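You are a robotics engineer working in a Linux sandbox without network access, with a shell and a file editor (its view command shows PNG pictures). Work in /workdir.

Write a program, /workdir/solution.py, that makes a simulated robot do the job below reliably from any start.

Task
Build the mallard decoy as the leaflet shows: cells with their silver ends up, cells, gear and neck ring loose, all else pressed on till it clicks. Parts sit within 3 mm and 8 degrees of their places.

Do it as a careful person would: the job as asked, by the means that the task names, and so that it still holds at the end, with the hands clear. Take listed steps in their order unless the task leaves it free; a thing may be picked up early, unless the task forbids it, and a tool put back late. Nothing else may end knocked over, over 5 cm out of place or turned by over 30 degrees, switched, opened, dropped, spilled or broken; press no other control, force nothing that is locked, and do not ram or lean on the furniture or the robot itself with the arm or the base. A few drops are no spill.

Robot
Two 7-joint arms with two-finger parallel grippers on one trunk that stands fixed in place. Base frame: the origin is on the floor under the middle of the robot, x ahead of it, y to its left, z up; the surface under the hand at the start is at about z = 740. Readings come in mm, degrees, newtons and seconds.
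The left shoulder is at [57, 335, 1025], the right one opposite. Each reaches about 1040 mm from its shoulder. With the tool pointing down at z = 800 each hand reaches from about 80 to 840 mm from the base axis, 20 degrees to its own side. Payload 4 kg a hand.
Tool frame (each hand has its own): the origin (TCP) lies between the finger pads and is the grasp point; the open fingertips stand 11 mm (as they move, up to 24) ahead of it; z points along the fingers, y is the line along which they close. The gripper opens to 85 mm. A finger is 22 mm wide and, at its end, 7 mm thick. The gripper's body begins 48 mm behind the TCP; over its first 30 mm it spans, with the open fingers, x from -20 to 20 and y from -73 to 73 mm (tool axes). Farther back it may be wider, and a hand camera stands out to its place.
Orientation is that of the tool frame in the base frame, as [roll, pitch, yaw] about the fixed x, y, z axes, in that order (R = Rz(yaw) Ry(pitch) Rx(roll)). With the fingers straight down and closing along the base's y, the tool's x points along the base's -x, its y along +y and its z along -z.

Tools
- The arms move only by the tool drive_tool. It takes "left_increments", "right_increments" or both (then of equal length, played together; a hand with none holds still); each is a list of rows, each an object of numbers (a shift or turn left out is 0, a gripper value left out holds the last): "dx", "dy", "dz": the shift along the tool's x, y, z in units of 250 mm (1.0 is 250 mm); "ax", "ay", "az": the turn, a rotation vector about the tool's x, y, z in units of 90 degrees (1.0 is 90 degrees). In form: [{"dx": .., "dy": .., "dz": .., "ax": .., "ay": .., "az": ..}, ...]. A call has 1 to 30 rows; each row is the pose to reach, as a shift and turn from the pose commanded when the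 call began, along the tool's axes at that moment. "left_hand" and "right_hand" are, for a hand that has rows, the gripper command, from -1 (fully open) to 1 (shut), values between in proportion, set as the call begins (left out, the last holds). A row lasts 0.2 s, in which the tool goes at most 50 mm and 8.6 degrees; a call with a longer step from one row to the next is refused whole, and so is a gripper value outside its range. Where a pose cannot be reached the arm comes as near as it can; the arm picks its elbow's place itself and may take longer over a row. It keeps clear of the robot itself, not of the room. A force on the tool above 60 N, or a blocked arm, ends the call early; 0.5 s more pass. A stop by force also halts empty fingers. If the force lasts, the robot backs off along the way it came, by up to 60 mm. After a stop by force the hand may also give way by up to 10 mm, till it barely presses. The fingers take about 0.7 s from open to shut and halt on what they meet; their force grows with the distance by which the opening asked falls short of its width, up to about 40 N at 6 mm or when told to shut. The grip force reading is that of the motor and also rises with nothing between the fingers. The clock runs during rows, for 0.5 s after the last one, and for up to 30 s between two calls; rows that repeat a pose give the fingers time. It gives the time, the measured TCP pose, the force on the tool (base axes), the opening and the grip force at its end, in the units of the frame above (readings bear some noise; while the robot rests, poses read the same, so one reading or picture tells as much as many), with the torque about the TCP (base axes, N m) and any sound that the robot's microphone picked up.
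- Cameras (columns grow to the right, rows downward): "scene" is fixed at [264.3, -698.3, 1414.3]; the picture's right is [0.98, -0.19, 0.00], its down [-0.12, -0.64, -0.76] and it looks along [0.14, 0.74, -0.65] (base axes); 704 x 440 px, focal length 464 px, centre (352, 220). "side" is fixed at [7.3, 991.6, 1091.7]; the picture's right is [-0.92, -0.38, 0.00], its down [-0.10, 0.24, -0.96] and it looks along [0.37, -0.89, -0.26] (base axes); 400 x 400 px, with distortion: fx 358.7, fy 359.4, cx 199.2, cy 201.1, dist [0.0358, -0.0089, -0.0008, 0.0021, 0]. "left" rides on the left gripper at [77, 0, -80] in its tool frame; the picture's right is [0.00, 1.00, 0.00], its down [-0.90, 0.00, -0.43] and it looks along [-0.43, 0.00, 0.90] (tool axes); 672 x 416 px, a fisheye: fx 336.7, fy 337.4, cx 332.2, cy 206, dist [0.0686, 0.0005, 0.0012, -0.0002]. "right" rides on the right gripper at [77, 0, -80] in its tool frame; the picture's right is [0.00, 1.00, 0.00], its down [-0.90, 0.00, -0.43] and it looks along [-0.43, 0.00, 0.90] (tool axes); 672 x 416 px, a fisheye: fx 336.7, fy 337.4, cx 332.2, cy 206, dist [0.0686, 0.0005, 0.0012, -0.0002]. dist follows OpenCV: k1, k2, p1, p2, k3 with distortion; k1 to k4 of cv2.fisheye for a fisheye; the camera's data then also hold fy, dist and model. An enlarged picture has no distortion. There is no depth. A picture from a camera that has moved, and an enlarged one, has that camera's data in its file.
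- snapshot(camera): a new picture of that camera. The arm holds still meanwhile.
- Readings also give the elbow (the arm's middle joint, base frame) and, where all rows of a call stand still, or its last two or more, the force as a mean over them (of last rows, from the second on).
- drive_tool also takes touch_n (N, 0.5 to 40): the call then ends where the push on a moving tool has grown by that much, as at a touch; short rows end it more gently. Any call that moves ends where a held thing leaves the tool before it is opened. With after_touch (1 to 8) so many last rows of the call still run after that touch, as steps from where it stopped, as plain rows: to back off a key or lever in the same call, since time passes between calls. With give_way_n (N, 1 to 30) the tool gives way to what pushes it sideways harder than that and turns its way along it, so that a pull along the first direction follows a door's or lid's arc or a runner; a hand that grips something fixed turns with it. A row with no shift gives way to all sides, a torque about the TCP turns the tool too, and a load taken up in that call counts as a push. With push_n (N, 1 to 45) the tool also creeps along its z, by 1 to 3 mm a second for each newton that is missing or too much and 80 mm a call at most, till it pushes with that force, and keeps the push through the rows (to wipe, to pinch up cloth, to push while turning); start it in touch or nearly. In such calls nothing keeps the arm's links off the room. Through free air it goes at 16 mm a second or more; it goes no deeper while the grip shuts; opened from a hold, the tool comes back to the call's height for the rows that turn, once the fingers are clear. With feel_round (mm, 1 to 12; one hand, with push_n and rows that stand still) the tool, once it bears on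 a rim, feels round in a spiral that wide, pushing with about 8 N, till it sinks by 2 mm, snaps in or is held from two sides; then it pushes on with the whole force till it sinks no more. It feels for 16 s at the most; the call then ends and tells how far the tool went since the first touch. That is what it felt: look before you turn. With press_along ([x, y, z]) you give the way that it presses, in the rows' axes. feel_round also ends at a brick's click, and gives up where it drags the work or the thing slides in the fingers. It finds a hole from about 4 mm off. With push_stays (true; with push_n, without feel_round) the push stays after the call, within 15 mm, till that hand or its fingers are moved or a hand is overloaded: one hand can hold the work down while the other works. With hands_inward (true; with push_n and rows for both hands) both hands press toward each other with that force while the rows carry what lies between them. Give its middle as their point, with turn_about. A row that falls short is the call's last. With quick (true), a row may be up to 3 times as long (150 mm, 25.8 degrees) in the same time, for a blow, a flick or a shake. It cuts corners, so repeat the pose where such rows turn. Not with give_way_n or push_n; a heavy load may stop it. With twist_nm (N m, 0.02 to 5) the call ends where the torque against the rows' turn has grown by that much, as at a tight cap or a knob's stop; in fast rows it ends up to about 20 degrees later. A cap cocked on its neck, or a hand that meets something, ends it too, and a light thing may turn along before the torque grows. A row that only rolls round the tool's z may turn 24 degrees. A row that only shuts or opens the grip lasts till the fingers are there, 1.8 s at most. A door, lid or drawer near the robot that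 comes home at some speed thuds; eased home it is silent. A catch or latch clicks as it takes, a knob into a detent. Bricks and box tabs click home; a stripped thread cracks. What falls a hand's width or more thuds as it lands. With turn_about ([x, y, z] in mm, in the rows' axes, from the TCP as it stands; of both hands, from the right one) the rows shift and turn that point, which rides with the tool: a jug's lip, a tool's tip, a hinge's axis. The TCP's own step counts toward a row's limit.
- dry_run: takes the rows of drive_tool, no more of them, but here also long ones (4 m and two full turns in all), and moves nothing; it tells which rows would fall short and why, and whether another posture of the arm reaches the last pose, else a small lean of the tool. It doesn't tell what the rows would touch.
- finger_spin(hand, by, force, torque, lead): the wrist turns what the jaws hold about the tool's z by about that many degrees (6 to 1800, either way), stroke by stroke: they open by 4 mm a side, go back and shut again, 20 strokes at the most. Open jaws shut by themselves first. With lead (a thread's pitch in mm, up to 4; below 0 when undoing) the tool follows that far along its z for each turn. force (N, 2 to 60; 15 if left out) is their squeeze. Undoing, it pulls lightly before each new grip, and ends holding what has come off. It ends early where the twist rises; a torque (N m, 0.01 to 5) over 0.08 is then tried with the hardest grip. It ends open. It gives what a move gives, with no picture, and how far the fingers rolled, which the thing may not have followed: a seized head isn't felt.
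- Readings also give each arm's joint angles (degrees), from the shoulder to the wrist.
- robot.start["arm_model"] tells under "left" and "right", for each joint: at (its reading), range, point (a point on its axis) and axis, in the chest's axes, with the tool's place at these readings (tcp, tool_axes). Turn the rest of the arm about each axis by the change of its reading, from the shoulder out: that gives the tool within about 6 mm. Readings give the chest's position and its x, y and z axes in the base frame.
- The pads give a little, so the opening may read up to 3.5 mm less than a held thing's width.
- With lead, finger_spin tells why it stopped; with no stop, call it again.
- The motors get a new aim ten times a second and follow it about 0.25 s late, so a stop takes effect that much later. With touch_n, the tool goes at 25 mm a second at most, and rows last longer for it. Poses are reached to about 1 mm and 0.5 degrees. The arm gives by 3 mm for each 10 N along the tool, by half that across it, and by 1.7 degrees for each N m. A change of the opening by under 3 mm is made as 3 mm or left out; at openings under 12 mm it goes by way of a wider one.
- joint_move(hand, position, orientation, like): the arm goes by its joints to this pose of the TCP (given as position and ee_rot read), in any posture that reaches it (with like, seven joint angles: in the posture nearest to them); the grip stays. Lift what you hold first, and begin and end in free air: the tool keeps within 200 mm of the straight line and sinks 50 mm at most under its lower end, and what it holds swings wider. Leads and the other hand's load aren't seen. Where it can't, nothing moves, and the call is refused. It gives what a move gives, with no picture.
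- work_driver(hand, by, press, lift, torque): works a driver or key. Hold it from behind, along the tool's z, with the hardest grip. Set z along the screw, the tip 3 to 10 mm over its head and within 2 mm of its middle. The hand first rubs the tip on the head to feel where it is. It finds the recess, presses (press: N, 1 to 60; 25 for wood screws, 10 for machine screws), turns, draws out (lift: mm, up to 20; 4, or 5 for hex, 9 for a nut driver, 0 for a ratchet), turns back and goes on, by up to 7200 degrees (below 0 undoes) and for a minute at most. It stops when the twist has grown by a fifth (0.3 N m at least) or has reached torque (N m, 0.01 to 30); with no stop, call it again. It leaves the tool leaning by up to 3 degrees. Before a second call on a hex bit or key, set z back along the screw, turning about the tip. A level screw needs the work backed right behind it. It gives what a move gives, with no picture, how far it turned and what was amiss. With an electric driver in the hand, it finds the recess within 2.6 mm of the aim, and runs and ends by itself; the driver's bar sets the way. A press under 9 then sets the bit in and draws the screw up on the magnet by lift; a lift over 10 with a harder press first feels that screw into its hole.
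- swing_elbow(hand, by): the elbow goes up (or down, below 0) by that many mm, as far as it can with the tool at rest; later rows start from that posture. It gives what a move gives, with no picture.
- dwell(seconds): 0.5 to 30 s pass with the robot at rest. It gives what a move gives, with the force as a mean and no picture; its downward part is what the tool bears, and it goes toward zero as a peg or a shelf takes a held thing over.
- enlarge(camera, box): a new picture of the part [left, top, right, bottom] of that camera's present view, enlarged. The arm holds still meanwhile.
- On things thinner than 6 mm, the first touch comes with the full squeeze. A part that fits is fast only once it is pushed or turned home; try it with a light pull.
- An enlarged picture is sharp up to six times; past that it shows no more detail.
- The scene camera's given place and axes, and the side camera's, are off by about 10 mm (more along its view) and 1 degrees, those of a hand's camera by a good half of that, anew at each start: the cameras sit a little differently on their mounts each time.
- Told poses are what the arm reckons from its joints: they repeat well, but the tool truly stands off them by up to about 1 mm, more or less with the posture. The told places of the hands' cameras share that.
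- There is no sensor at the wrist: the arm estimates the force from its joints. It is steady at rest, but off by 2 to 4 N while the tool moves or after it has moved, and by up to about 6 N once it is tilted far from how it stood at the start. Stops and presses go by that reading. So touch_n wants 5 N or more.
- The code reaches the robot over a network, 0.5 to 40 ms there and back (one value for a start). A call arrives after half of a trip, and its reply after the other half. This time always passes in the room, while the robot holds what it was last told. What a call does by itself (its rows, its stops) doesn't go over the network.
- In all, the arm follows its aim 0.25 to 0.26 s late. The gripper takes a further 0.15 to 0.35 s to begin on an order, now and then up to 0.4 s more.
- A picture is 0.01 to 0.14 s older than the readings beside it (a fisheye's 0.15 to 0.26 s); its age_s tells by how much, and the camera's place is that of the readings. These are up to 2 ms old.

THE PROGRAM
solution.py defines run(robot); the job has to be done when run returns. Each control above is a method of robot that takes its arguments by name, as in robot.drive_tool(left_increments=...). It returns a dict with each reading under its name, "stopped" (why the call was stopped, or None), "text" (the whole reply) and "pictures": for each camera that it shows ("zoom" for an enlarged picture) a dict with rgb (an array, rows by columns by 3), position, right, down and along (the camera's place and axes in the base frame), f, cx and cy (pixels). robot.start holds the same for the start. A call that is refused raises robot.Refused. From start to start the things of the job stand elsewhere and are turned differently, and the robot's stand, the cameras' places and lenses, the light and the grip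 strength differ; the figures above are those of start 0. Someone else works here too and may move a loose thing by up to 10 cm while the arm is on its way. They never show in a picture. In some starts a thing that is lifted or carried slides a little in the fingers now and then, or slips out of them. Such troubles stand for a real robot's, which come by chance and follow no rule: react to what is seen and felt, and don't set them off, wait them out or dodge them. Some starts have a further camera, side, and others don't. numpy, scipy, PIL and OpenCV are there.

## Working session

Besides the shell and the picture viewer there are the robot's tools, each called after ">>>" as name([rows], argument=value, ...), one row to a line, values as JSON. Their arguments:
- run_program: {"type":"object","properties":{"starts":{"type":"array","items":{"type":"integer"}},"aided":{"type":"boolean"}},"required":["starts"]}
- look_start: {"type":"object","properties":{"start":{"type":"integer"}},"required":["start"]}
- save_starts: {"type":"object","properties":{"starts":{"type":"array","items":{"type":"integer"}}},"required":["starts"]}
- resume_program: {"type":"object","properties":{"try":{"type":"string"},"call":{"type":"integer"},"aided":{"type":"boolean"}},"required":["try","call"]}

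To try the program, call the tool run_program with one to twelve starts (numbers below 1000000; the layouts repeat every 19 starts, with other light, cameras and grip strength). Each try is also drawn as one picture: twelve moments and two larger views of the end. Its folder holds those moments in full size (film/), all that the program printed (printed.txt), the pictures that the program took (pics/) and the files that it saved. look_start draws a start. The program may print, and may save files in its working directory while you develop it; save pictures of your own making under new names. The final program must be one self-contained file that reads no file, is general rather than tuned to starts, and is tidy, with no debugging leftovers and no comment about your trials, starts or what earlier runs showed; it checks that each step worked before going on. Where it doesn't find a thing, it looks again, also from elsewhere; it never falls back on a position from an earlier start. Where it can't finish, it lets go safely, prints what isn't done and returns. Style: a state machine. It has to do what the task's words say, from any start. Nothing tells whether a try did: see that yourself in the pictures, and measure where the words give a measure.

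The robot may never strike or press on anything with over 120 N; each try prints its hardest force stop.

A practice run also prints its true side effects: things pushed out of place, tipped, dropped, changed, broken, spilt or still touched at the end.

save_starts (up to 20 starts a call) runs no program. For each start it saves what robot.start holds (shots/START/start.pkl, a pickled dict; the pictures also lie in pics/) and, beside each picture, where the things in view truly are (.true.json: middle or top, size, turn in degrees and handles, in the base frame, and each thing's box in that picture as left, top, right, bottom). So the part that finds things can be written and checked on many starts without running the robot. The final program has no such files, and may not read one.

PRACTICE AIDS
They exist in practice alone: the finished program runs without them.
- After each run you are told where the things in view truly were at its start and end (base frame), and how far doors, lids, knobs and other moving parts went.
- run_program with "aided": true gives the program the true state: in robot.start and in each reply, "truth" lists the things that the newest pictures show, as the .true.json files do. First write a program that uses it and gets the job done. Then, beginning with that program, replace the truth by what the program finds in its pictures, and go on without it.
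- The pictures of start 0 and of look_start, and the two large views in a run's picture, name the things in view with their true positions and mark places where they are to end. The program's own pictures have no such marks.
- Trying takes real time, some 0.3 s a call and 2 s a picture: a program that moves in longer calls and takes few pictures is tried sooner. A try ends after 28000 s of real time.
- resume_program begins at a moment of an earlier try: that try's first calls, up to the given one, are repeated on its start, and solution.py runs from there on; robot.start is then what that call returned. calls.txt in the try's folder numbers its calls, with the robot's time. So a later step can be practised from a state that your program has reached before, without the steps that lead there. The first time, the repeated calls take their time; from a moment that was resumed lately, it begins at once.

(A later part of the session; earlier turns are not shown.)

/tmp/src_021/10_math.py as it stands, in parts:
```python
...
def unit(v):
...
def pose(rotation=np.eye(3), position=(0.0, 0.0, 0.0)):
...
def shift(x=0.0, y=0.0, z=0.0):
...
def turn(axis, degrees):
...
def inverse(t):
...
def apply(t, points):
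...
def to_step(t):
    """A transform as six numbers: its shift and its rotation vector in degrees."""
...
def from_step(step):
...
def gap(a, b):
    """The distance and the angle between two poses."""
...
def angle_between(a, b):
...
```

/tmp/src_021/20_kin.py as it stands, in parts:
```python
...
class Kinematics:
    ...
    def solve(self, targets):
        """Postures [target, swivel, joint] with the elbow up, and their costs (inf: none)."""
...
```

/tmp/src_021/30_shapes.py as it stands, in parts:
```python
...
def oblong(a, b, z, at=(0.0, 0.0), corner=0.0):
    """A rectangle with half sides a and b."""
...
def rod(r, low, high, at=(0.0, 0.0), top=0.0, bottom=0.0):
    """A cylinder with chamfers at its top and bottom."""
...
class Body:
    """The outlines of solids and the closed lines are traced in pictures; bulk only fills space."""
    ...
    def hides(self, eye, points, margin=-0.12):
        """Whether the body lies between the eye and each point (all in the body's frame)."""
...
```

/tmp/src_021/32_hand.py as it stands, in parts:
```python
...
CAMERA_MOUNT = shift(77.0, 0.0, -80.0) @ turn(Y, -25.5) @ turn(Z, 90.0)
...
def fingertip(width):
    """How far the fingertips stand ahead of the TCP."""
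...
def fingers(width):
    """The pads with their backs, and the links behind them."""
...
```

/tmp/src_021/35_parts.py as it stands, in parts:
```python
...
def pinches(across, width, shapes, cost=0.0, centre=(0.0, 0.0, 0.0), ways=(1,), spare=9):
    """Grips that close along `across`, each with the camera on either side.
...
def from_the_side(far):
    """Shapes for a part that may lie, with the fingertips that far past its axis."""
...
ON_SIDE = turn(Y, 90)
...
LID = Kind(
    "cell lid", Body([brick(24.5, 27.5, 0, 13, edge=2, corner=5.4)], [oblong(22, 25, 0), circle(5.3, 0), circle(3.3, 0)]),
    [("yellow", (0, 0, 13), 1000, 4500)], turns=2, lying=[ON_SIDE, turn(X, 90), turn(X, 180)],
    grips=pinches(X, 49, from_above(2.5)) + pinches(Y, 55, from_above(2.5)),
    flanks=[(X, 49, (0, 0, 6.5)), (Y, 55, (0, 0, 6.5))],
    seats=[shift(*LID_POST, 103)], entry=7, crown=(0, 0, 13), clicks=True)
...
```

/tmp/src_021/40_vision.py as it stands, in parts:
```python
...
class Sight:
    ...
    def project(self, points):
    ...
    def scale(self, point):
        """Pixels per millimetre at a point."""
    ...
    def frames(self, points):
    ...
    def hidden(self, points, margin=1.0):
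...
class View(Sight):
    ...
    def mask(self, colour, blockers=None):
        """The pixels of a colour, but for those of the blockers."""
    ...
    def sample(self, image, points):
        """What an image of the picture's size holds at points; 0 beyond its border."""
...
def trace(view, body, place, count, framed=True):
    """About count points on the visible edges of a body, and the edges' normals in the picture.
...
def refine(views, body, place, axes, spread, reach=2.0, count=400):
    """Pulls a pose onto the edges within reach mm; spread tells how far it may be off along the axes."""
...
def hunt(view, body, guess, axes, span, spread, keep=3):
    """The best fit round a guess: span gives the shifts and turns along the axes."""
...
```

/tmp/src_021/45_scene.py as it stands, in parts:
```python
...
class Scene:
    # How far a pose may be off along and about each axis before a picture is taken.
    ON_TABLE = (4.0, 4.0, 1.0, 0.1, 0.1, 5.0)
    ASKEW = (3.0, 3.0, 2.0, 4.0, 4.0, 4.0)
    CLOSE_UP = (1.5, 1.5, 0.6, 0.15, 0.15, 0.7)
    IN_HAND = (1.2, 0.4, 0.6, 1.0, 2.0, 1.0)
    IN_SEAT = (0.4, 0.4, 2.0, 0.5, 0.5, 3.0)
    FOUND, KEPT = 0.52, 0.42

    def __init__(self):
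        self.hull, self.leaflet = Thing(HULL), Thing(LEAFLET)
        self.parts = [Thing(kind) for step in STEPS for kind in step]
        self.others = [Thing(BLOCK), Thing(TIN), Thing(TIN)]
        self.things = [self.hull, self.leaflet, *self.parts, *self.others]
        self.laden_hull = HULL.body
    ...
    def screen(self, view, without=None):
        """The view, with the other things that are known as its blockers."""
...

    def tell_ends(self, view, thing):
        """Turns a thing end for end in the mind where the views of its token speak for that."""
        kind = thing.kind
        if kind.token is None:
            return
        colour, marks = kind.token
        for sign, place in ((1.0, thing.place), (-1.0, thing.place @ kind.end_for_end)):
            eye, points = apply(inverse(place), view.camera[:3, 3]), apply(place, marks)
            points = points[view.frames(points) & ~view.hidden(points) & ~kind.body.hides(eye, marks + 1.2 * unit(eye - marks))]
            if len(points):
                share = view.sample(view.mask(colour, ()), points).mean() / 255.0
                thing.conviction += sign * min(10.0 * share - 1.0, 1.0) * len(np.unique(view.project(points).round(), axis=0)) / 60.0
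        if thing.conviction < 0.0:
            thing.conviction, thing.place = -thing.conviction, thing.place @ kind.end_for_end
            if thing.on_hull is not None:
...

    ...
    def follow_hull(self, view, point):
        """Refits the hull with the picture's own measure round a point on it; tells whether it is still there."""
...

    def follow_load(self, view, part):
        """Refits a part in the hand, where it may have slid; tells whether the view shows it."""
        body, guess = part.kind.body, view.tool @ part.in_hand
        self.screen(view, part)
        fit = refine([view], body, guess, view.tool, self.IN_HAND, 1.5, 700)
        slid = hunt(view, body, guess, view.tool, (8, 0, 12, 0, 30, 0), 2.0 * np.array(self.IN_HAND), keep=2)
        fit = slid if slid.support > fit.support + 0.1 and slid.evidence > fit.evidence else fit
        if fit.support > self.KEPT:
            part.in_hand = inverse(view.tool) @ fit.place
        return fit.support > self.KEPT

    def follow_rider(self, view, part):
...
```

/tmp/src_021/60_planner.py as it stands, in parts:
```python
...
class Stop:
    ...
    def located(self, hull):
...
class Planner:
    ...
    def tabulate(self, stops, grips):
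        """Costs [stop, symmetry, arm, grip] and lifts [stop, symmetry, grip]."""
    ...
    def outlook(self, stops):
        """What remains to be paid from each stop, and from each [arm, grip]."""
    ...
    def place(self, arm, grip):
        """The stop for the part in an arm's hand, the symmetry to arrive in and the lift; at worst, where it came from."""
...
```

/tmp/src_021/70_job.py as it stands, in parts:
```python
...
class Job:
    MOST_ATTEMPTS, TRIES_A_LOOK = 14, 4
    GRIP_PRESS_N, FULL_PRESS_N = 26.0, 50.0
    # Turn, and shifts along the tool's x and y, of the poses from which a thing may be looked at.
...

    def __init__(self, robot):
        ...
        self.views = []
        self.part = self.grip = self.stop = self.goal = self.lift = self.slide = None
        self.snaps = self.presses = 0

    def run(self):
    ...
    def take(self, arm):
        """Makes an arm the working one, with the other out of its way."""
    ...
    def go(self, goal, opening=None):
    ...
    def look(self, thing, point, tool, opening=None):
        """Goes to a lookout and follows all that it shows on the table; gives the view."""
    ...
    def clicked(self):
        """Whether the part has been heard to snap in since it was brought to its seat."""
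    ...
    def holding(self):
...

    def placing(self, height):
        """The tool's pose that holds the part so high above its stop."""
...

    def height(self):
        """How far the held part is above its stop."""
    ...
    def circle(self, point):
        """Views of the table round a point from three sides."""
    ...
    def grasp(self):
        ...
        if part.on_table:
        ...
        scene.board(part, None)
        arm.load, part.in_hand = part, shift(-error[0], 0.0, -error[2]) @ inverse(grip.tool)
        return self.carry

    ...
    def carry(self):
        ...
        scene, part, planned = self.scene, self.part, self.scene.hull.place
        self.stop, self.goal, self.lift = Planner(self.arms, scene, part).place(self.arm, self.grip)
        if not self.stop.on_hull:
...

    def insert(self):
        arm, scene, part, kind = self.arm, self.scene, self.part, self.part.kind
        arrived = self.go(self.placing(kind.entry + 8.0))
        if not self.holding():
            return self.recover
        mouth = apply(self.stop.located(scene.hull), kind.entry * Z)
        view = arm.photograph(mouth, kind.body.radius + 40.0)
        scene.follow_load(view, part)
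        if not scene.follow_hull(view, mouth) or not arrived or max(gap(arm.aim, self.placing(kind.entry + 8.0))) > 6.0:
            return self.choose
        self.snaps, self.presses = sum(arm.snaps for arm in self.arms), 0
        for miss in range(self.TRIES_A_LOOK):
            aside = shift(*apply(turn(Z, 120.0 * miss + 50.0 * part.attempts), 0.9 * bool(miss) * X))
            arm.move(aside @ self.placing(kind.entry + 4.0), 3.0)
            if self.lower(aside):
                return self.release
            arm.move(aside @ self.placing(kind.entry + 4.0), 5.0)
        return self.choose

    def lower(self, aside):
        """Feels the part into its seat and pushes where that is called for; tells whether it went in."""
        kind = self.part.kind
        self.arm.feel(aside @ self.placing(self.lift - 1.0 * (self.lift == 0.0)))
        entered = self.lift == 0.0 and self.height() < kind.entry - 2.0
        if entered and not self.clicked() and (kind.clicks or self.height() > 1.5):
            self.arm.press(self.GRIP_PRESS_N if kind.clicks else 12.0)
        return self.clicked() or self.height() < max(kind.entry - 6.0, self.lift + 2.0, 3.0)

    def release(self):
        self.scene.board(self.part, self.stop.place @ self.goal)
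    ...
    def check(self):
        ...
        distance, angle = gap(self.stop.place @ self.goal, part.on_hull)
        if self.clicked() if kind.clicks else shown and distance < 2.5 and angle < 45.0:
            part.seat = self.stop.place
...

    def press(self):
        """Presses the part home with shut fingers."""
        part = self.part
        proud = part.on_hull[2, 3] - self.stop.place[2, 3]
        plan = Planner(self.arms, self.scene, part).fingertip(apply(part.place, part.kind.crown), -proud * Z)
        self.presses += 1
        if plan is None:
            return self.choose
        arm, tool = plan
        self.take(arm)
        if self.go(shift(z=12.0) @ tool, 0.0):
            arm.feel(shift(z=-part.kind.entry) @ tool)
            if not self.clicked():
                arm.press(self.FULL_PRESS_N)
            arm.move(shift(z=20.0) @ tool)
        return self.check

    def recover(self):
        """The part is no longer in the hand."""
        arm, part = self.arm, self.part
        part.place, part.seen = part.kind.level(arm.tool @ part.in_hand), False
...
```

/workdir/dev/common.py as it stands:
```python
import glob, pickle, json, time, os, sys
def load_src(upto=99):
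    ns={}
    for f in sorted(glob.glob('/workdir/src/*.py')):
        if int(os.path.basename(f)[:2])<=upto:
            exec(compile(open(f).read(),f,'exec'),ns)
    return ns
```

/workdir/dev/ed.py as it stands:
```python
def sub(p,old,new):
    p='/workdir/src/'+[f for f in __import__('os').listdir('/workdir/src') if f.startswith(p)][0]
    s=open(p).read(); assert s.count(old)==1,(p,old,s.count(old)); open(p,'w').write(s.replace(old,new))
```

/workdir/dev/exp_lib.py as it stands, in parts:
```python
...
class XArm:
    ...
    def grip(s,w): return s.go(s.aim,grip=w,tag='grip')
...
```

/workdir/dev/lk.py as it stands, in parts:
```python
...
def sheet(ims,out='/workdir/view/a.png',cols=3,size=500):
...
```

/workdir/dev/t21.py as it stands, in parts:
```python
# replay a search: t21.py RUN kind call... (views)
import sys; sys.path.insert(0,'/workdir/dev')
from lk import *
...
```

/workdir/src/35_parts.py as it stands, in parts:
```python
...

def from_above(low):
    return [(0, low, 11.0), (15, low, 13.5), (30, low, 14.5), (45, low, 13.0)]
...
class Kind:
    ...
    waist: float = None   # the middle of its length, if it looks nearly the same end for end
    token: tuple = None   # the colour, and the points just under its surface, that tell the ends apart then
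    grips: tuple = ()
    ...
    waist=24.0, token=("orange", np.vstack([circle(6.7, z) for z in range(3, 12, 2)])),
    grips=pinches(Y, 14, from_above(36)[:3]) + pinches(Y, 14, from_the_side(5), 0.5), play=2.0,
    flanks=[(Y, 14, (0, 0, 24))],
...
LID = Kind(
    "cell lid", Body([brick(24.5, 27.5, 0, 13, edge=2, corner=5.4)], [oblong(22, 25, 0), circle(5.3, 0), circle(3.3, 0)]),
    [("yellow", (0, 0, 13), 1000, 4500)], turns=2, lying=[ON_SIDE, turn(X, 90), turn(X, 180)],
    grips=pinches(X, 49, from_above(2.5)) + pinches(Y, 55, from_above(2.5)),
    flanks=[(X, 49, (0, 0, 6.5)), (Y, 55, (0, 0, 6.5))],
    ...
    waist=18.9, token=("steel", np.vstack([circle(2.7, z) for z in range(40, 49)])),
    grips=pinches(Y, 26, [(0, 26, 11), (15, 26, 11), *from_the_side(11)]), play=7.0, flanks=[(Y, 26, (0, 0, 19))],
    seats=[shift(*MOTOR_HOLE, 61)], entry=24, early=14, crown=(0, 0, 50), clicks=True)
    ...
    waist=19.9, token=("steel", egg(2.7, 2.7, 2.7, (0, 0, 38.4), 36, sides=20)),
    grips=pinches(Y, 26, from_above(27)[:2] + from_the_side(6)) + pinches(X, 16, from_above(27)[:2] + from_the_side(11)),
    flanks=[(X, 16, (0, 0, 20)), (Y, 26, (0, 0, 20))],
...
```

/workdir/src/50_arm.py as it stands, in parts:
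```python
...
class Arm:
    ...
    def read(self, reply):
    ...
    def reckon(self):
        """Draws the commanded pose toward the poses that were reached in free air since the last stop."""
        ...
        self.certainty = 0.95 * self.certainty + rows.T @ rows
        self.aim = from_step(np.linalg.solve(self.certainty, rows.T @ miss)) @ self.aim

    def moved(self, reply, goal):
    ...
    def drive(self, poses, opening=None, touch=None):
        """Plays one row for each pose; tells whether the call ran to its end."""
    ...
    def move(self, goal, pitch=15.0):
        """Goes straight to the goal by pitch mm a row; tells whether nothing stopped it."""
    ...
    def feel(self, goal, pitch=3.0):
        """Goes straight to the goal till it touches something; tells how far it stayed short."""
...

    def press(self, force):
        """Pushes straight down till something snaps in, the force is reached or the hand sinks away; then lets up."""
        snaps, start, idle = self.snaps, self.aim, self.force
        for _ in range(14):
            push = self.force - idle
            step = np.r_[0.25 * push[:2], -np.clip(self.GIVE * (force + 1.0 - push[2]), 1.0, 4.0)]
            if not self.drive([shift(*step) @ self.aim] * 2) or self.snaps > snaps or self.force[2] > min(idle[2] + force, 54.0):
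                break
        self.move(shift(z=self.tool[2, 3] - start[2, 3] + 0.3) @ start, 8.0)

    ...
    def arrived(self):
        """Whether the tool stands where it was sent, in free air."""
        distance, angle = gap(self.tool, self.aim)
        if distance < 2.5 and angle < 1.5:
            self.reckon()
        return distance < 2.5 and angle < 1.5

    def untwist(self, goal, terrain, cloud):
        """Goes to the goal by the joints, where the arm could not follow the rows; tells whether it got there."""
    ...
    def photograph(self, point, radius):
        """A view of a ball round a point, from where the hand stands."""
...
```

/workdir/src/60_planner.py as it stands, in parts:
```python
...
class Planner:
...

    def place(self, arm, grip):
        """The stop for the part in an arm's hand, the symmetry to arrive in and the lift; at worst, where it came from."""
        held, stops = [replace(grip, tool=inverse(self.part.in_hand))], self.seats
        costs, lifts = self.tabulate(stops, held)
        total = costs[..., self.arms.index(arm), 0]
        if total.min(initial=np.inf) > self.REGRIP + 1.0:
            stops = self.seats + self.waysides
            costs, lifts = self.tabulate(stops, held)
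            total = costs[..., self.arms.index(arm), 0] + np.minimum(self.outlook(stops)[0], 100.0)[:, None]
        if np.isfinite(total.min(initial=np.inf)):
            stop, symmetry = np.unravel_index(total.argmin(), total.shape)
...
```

View /workdir/view/a.png

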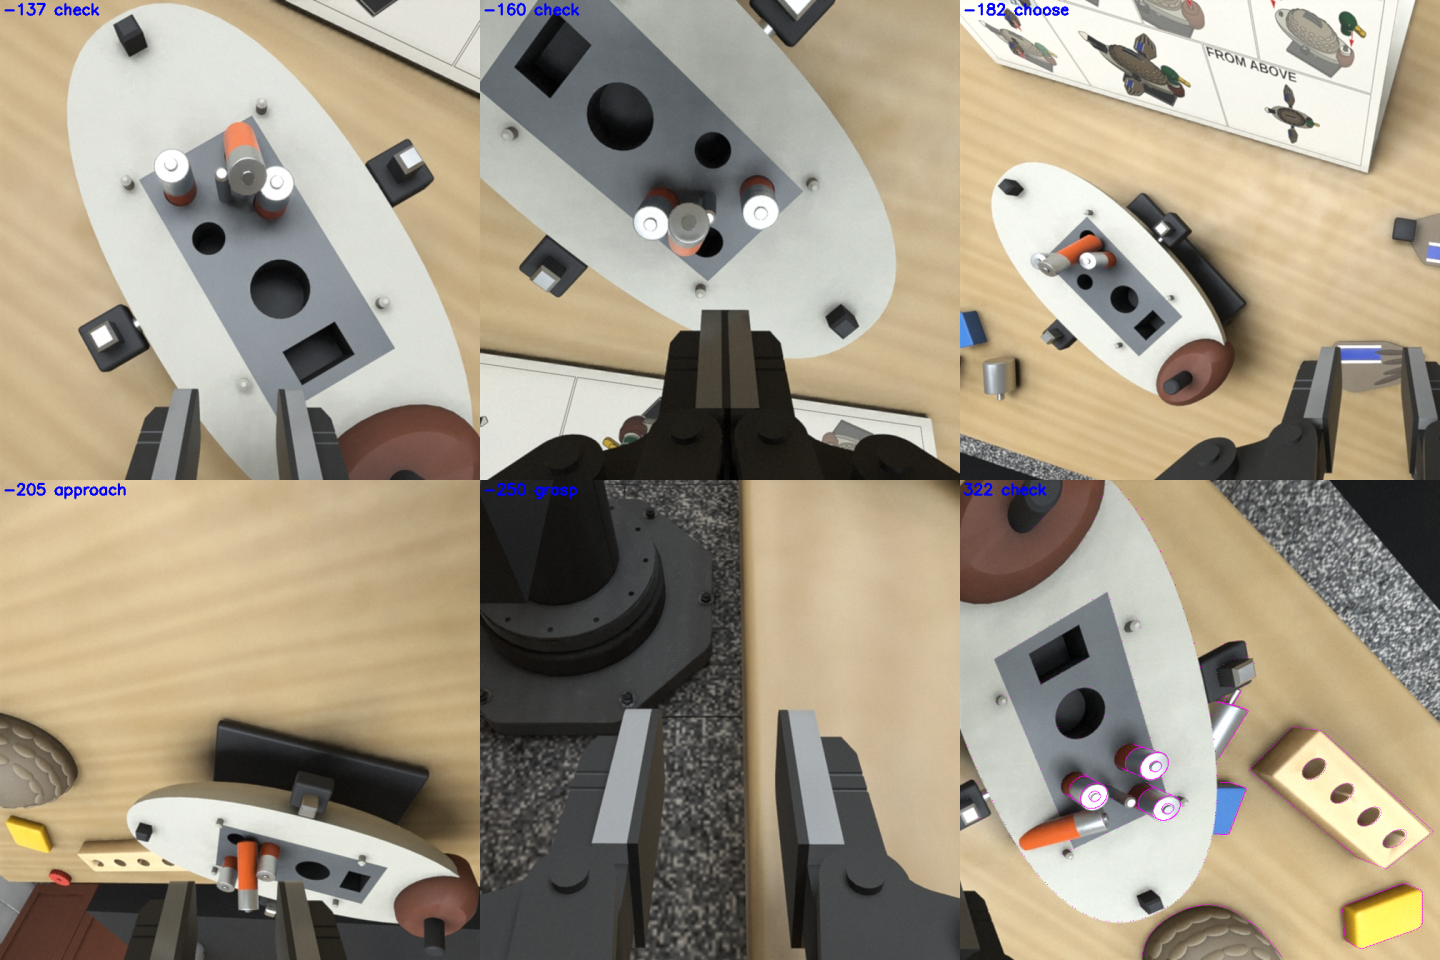

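```bash
cd /workdir && python - <<'E'
import sys; sys.path.insert(0,'/workdir/dev')
from ed import sub
# 1. load fit in tiers
sub('45','''    def follow_load(self, view, part):
        """Refits a part in the hand, where it may have slid; tells whether the view shows it."""
        body, guess = part.kind.body, view.tool @ part.in_hand
        self.screen(view, part)
        fit = refine([view], body, guess, view.tool, self.IN_HAND, 1.5, 700)
        slid = hunt(view, body, guess, view.tool, (8, 0, 12, 0, 30, 0), 2.0 * np.array(self.IN_HAND), keep=2)
        fit = slid if slid.support > fit.support + 0.1 and slid.evidence > fit.evidence else fit
        if fit.support > self.KEPT:
            part.in_hand = inverse(view.tool) @ fit.place
        return fit.support > self.KEPT
''','''    def follow_load(self, view, part, jolted=False):
        """Refits a part in the hand; that it has slid is believed only where it fits clearly better so."""
        body, guess = part.kind.body, view.tool @ part.in_hand
        fit = refine([self.screen(view, part)], body, guess, view.tool, self.IN_HAND, 0.8, 700)
        for slid in (refine([view], body, guess, view.tool, self.SLID, 1.5, 700),
                     hunt(view, body, guess, view.tool, (8, 0, 12, 0, 24, 0), self.SLID, keep=4)):
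            if slid.evidence > fit.evidence + (0.05 if jolted else 0.09) * fit.length:
                fit = slid
        if fit.support > self.KEPT:
            part.in_hand = inverse(view.tool) @ fit.place
        return fit.support > self.KEPT
''')
sub('45',"    IN_HAND = (1.2, 0.4, 0.6, 1.0, 2.0, 1.0)\n","    IN_HAND = (0.5, 0.25, 0.3, 0.15, 0.2, 0.15)\n    SLID = (2.0, 0.4, 1.2, 0.6, 3.0, 0.6)\n")
# 2. grips from which the lean shows
sub('35','''def from_above(low):''','''def watchable(grips):
    """The grips, dearer where the camera looks along a slender part and can't tell how it leans."""
    slants = [angle_between((grip.tool @ CAMERA_MOUNT)[:3, 3], Z) for grip in grips]
    return [replace(grip, cost=grip.cost + np.clip(26.0 - slant, 0.0, 12.0) / 7.0) for grip, slant in zip(grips, slants)]


def from_above(low):''')
sub('35',"grips=pinches(Y, 14, from_above(36)[:3]) + pinches(Y, 14, from_the_side(5), 0.5), play=2.0,","grips=watchable(pinches(Y, 14, from_above(36)[:3]) + pinches(Y, 14, from_the_side(5), 0.5)), play=2.0,")
sub('35',"grips=pinches(Y, 26, [(0, 26, 11), (15, 26, 11), *from_the_side(11)]), play=7.0, flanks=[(Y, 26, (0, 0, 19))],","grips=watchable(pinches(Y, 26, [(0, 26, 11), (15, 26, 11), *from_the_side(11)])), play=7.0,\n    flanks=[(Y, 26, (0, 0, 19))],")
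sub('35',"grips=pinches(Y, 26, from_above(27)[:2] + from_the_side(6)) + pinches(X, 16, from_above(27)[:2] + from_the_side(11)),","grips=watchable(pinches(Y, 26, from_above(27)[:2] + from_the_side(6))\n                    + pinches(X, 16, from_above(27)[:2] + from_the_side(11))),")
# 6. lid either way up
sub('35',"[oblong(22, 25, 0), circle(5.3, 0), circle(3.3, 0)]","[circle(5.3, 0), circle(3.3, 0)]")
sub('35',"lying=[ON_SIDE, turn(X, 90), turn(X, 180)],\n","lying=[ON_SIDE, turn(X, 90), turn(X, 180)], waist=6.5,\n")
sub('35',"    token: tuple = None   # the colour, and the points just under its surface, that tell the ends apart then","    token: tuple = None   # a colour, and points just under its surface, that tell the ends apart if its edges don't")
s=open('/workdir/src/45_scene.py').read()
old=s[s.index('    def tell_ends('):s.index('        if thing.conviction < 0.0:')]
sub('45',old,'''    def credit(self, view, kind, place):
        """How much a view speaks for the way round that a part lies in a pose."""
        if kind.token is None:
            return refine([view], kind.body, place, place, self.IN_HAND, 1.0).evidence / 20.0
        colour, marks = kind.token
        eye, points = apply(inverse(place), view.camera[:3, 3]), apply(place, marks)
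        points = points[view.frames(points) & ~view.hidden(points) & ~kind.body.hides(eye, marks + 1.2 * unit(eye - marks))]
        share = view.sample(view.mask(colour, ()), points).sum() / 255.0 / max(len(points), 1)
        return min(10.0 * share - 1.0, 1.0) * len(np.unique(view.project(points).round(), axis=0)) / 60.0

    def tell_ends(self, view, thing):
        """Turns a thing end for end in the mind where the views so far speak for that."""
        kind = thing.kind
        if kind.waist is None:
            return
        thing.conviction += self.credit(view, kind, thing.place) - self.credit(view, kind, thing.place @ kind.end_for_end)
''')
# 5. arrival
sub('50','''        distance, angle = gap(self.tool, self.aim)
        if distance < 2.5 and angle < 1.5:
            self.reckon()
        return distance < 2.5 and angle < 1.5
''','''        distance, angle = gap(self.tool, self.aim)
        there = distance < 2.5 + 0.007 * gap(self.tool, self.reckoned_at)[0] and angle < 1.5
        if there:
            self.reckon()
        return there
''')
sub('50','''        self.aim = from_step(np.linalg.solve(self.certainty, rows.T @ miss)) @ self.aim
''','''        self.aim, self.reckoned_at = from_step(np.linalg.solve(self.certainty, rows.T @ miss)) @ self.aim, self.tool
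''')
# 4. press with a floor
sub('50','''    def press(self, force):
        """Pushes straight down till something snaps in, the force is reached or the hand sinks away; then lets up."""
        snaps, start, idle = self.snaps, self.aim, self.force
        for _ in range(14):
            push = self.force - idle
            step = np.r_[0.25 * push[:2], -np.clip(self.GIVE * (force + 1.0 - push[2]), 1.0, 4.0)]
            if not self.drive([shift(*step) @ self.aim] * 2) or self.snaps > snaps or self.force[2] > min(idle[2] + force, 54.0):
                break
''','''    def press(self, force, floor):
        """Pushes straight down till something snaps in, or the force or the height of the floor is reached; then lets up."""
        snaps, start, idle = self.snaps, self.aim, self.force
        for _ in range(14):
            if self.snaps > snaps or self.force[2] > min(idle[2] + force, 54.0) or self.tool[2, 3] < floor:
                break
            push = self.force - idle
            step = np.r_[0.25 * push[:2], -np.clip(self.GIVE * (force + 1.0 - push[2]), 1.0, 4.0)]
            if not self.drive([shift(*step) @ self.aim] * 2):
                break
''')
# 3. insert
s=open('/workdir/src/70_job.py').read()
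old=s[s.index('    def insert(self):'):s.index('    def release(self):')]
sub('70',old,'''    def insert(self):
        """Looks at the part over its seat, and feels it in; after a miss it tries again, a little aside."""
        arm, scene, part, kind = self.arm, self.scene, self.part, self.part.kind
        arrived = self.go(self.placing(kind.entry + 8.0))
        if not self.holding():
            return self.recover
        mouth = apply(self.stop.located(scene.hull), kind.entry * Z)
        view = arm.photograph(mouth, kind.body.radius + 40.0)
        scene.follow_load(view, part, self.misses > 0)
        if (not scene.follow_hull(view, mouth) or not arrived or self.ill_held()
                or max(gap(arm.aim, self.placing(kind.entry + 8.0))) > 8.0):
            return self.choose
        self.snaps, self.presses = sum(arm.snaps for arm in self.arms), 0
        aside = shift(*apply(turn(Z, 120.0 * self.misses + 50.0 * part.attempts), 0.8 * (self.misses > 1) * X))
        arm.move(aside @ self.placing(kind.entry + 3.0), 3.0)
        arm.feel(aside @ self.placing(self.lift - 1.0 * (self.lift == 0.0)), 2.0)
        if self.lift == 0.0 and self.height() < kind.entry - 2.0 and not self.clicked():
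            arm.press(self.GRIP_PRESS_N if kind.clicks else 12.0, self.placing(-0.7 if kind.clicks else 1.5)[2, 3])
        self.felt_home = self.height() < 2.0
        if self.clicked() or self.height() < max(kind.entry - 7.0, self.lift + 2.0, 3.0):
            return self.release
        self.misses += 1
        arm.move(self.placing(kind.entry + 8.0), 5.0)
        return self.insert

''')
sub('70',"    MOST_ATTEMPTS, TRIES_A_LOOK = 14, 4\n","    MOST_ATTEMPTS, MOST_MISSES = 14, 5\n")
sub('70',"        self.snaps = self.presses = 0\n","        self.snaps = self.presses = self.misses = 0\n        self.felt_home = False\n")
sub('70','''    def placing(self, height):''','''    def ill_held(self):
        """Whether the part has turned in the fingers or keeps missing its seat, so that it had better be taken anew."""
        return self.misses >= self.MOST_MISSES or gap(inverse(self.part.in_hand), self.grip.tool)[1] > 6.0

    def placing(self, height):''')
sub('70',"        arm.load, part.in_hand = part, shift(-error[0], 0.0, -error[2]) @ inverse(grip.tool)\n","        arm.load, part.in_hand, self.misses = part, shift(-error[0], 0.0, -error[2]) @ inverse(grip.tool), 0\n")
sub('70',"Planner(self.arms, scene, part).place(self.arm, self.grip)","Planner(self.arms, scene, part).place(self.arm, self.grip, self.ill_held())")
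sub('60','''    def place(self, arm, grip):
        """The stop for the part in an arm's hand, the symmetry to arrive in and the lift; at worst, where it came from."""
        held, stops = [replace(grip, tool=inverse(self.part.in_hand))], self.seats
        costs, lifts = self.tabulate(stops, held)
        total = costs[..., self.arms.index(arm), 0]
        if total.min(initial=np.inf) > self.REGRIP + 1.0:
            stops = self.seats + self.waysides
            costs, lifts = self.tabulate(stops, held)
            total = costs[..., self.arms.index(arm), 0] + np.minimum(self.outlook(stops)[0], 100.0)[:, None]
''','''    def place(self, arm, grip, on_table):
        """The stop for the part in an arm's hand, the symmetry to arrive in and the lift; at worst, where it came from."""
        held, stops = [replace(grip, tool=inverse(self.part.in_hand))], self.seats
        costs, lifts = self.tabulate(stops, held)
        total = costs[..., self.arms.index(arm), 0]
        if on_table or total.min(initial=np.inf) > self.REGRIP + 1.0:
            stops = self.seats + self.waysides
            costs, lifts = self.tabulate(stops, held)
            total = costs[..., self.arms.index(arm), 0] + np.minimum(self.outlook(stops)[0], 100.0)[:, None]
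            total[:len(self.seats) * on_table] = np.inf
''')
sub('70',"        if self.clicked() if kind.clicks else shown and distance < 2.5 and angle < 45.0:","        if self.clicked() if kind.clicks else shown and distance < (6.0 if self.felt_home else 2.5) and angle < 45.0:")
s=open('/workdir/src/70_job.py').read()
old=s[s.index('    def press(self):'):s.index('    def recover(self):')]
sub('70',old,'''    def press(self):
        """Presses the part home with shut fingers."""
        part, kind = self.part, self.part.kind
        proud = part.on_hull[2, 3] - self.stop.place[2, 3]
        plan = Planner(self.arms, self.scene, part).fingertip(apply(part.place, kind.crown), -proud * Z)
        self.presses += 1
        if plan is None:
            return self.choose
        arm, tool = plan
        self.take(arm)
        if self.go(shift(z=12.0) @ tool, 0.0):
            home = tool[2, 3] - proud
            arm.feel(shift(z=-proud - 3.0) @ tool)
            if not self.clicked():
                arm.press(self.FULL_PRESS_N, home + (-4.0 if kind.clicks else 1.5))
            self.felt_home = abs(arm.tool[2, 3] - home) < 2.0
            arm.move(shift(z=20.0) @ tool)
        return self.check

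''')
E
cat > /tmp/t.py <<'E'
import sys; sys.path.insert(0,'/workdir/dev')
from lk import *
from lk import _load
for run,calls in (('021_start32',(126,130,145,149,164)),('021_start36',(102,106,121,125)),('021_start30',(285,266)),('021_start35',(153,183)),('021_start26',(222,372)),('021_start31',(184,386)),('021_start34',(328,428))):
    prev=None
    for c in calls:
        d=look(run,c); part=d['part']
        if prev is not None and run[-2:] in('32','36'): part.in_hand=prev
        b=part.in_hand; ok=d['scene'].follow_load(d['view'],part,c>140 and run[-2:]=='32' or c>110 and run[-2:]=='36'); prev=part.in_hand
        print(run,c,part.kind.name,ok,(prev-b)[:3,3],to_step(prev@inverse(b))[3:])
E
python /tmp/t.py; python dev/t16.py 021_start40 021_start29 & python dev/t21.py 020_start9 "cell lid" 275 278 281; wait
```

```text
021_start32 126 cell True [0.1  0.08 0.17] [-0.02 -0.1  -0.  ]
021_start32 130 cell True [-0.07  0.08  0.15] [-0.1  -0.07 -0.03]
021_start32 145 cell True [-4.18  0.07 -0.43] [-0.09 -4.97 -0.03]
021_start32 149 cell True [ 0.29  0.03 -0.04] [0.02 0.17 0.01]
021_start32 164 cell True [-3.33 -0.   -0.51] [-0.07 -3.92 -0.04]
021_start36 102 cell True [-0.03 -0.18 -0.  ] [-0.06  0.   -0.02]
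021_start36 106 cell True [ 0.22  0.02 -0.15] [-0.12  0.13 -0.03]
021_start36 121 cell True [-4.85 -0.03 -0.97] [-0.1  -6.33 -0.07]
021_start36 125 cell True [-0.04 -0.11  0.22] [-0.01 -0.12 -0.01]
021_start30 285 motor True [ 0.71 -0.08  3.14] [0.09 2.08 0.01]
021_start30 266 motor True [-1.46  0.14  1.06] [-0.14 -1.11 -0.34]
021_start35 153 cell lid True [ 0.16 -0.22  2.34] [ 0.18 -0.85 -0.09]
021_start35 183 motor True [1.27 0.04 3.49] [-0.03 -0.16 -0.05]
021_start26 222 motor True [-2.63  0.09  5.12] [-0.01  1.75  0.05]
021_start26 372 head True [ 1.13 -0.19 -0.77] [ 0.52 -0.24  2.09]
021_start31 184 motor True [-2.85  0.44  1.92] [-0.25 -1.6  -0.12]
021_start31 386 head True [ 1.66 -0.23 -0.49] [ 0.77 -0.65  1.56]
021_start34 328 back True [ 0.66  0.32 -0.06] [-0.09  0.11  0.04]
021_start34 428 head True [ 0.9   0.02 -1.35] [-0.93 -2.98  1.87]
0 [ 522. -266.  746.] up1 sup 0.71 ev 45 sum 229 0.91 0.89
0 [ 522. -263.  747.] up-1 sup 0.63 ev 40 sum 141 0.67 0.62
stray [ 518. -252.  765.] [ 0.41  0.87 -0.27] 0.48 17
stray [ 521. -265.  748.] [-0.22 -0.19  0.96] 0.79 196
stray [ 330. -205.  759.] [0.94 0.33 0.02] 0.46 2
53.40621638298035
021_start40 cell lid 1 180 c2.6 ; motor 0 0 c2.0 ; receiver 0 0 c1.1  73s
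021_start29 cell 8 0 c2.3 ; cell MISSING; cell lid 1 180 c2.5 ; motor 2 3 c17.3 ; receiver 1 0 c0.4  30s
```

```bash
cd /workdir && cat > /tmp/t.py <<'E'
import sys; sys.path.insert(0,'/workdir/dev')
from lk import *
ims=[]
for c in (275,278,281,285,289,299):
    d=look('020_start9',c); v,sc=d['view'],d['scene']; part=sc.parts[4]
    p=look('020_start9',289)['scene'].parts[4].place if part.in_hand is None else v.tool@part.in_hand
    sc.screen(v,part); p=refine([v],LID.body,p,p,(1,1,.5,.1,.1,2),2.).place; q=p@LID.end_for_end
    out=[]
    for z in (0,1,2,3,4):
        for r in ((5.3,),(3.3,)):
            out.append('%d/%.1f:%.2f'%(z,r[0],refine([v],Body([],[circle(r[0],z)],bulk=[rod(1,12,13)]),q,q,(.01,)*6,.3).support))
    print(c,'%.1f'%v.scale(p[:3,3]),' '.join(out),['%.2f/%.0f'%(f.support,f.evidence) for f in (refine([v],LID.body,x,x,sc.IN_HAND,1.) for x in (p,q))])
    c0=v.project(apply(p,LID.body.centre)); r=v.scale(p[:3,3])*42
    z=500/(2*r); M=np.array([[z,0,250-z*c0[0]],[0,z,250-z*c0[1]]]); im=cv2.warpAffine(v.rgb[...,::-1],M,(500,500),flags=cv2.INTER_CUBIC)
    for u,w in v.project(trace(v,LID.body,q,200)[0])@M[:,:2].T+M[:,2]: cv2.circle(im,(int(round(u)),int(round(w))),1,(255,0,255),-1)
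    ims.append(im)
sheet(ims,cols=3,size=420)
E
python /tmp/t.py
```

```text
275 1.2 0/5.3:0.27 0/3.3:0.69 1/5.3:0.30 1/3.3:0.77 2/5.3:0.36 2/3.3:0.80 3/5.3:0.44 3/3.3:0.79 4/5.3:0.52 4/3.3:0.73 ['0.66/38', '0.62/39']
278 1.2 0/5.3:0.26 0/3.3:0.94 1/5.3:0.28 1/3.3:0.96 2/5.3:0.31 2/3.3:0.97 3/5.3:0.34 3/3.3:0.96 4/5.3:0.38 4/3.3:0.94 ['0.91/93', '0.82/97']
281 1.2 0/5.3:0.27 0/3.3:0.95 1/5.3:0.34 1/3.3:0.95 2/5.3:0.42 2/3.3:0.90 3/5.3:0.49 3/3.3:0.79 4/5.3:0.58 4/3.3:0.71 ['0.87/86', '0.78/84']
285 2.5 0/5.3:0.45 0/3.3:0.71 1/5.3:0.50 1/3.3:0.83 2/5.3:0.47 2/3.3:0.91 3/5.3:0.45 3/3.3:0.91 4/5.3:0.38 4/3.3:0.84 ['0.90/92', '0.83/98']
289 4.4 0/5.3:0.44 0/3.3:0.24 1/5.3:0.53 1/3.3:0.76 2/5.3:0.59 2/3.3:0.77 3/5.3:0.30 3/3.3:0.22 4/5.3:0.30 4/3.3:0.16 ['0.90/88', '0.79/84']
299 4.3 0/5.3:0.28 0/3.3:0.19 1/5.3:0.42 1/3.3:0.61 2/5.3:0.52 2/3.3:0.78 3/5.3:0.15 3/3.3:0.19 4/5.3:0.33 4/3.3:0.34 ['0.88/65', '0.73/56']
```

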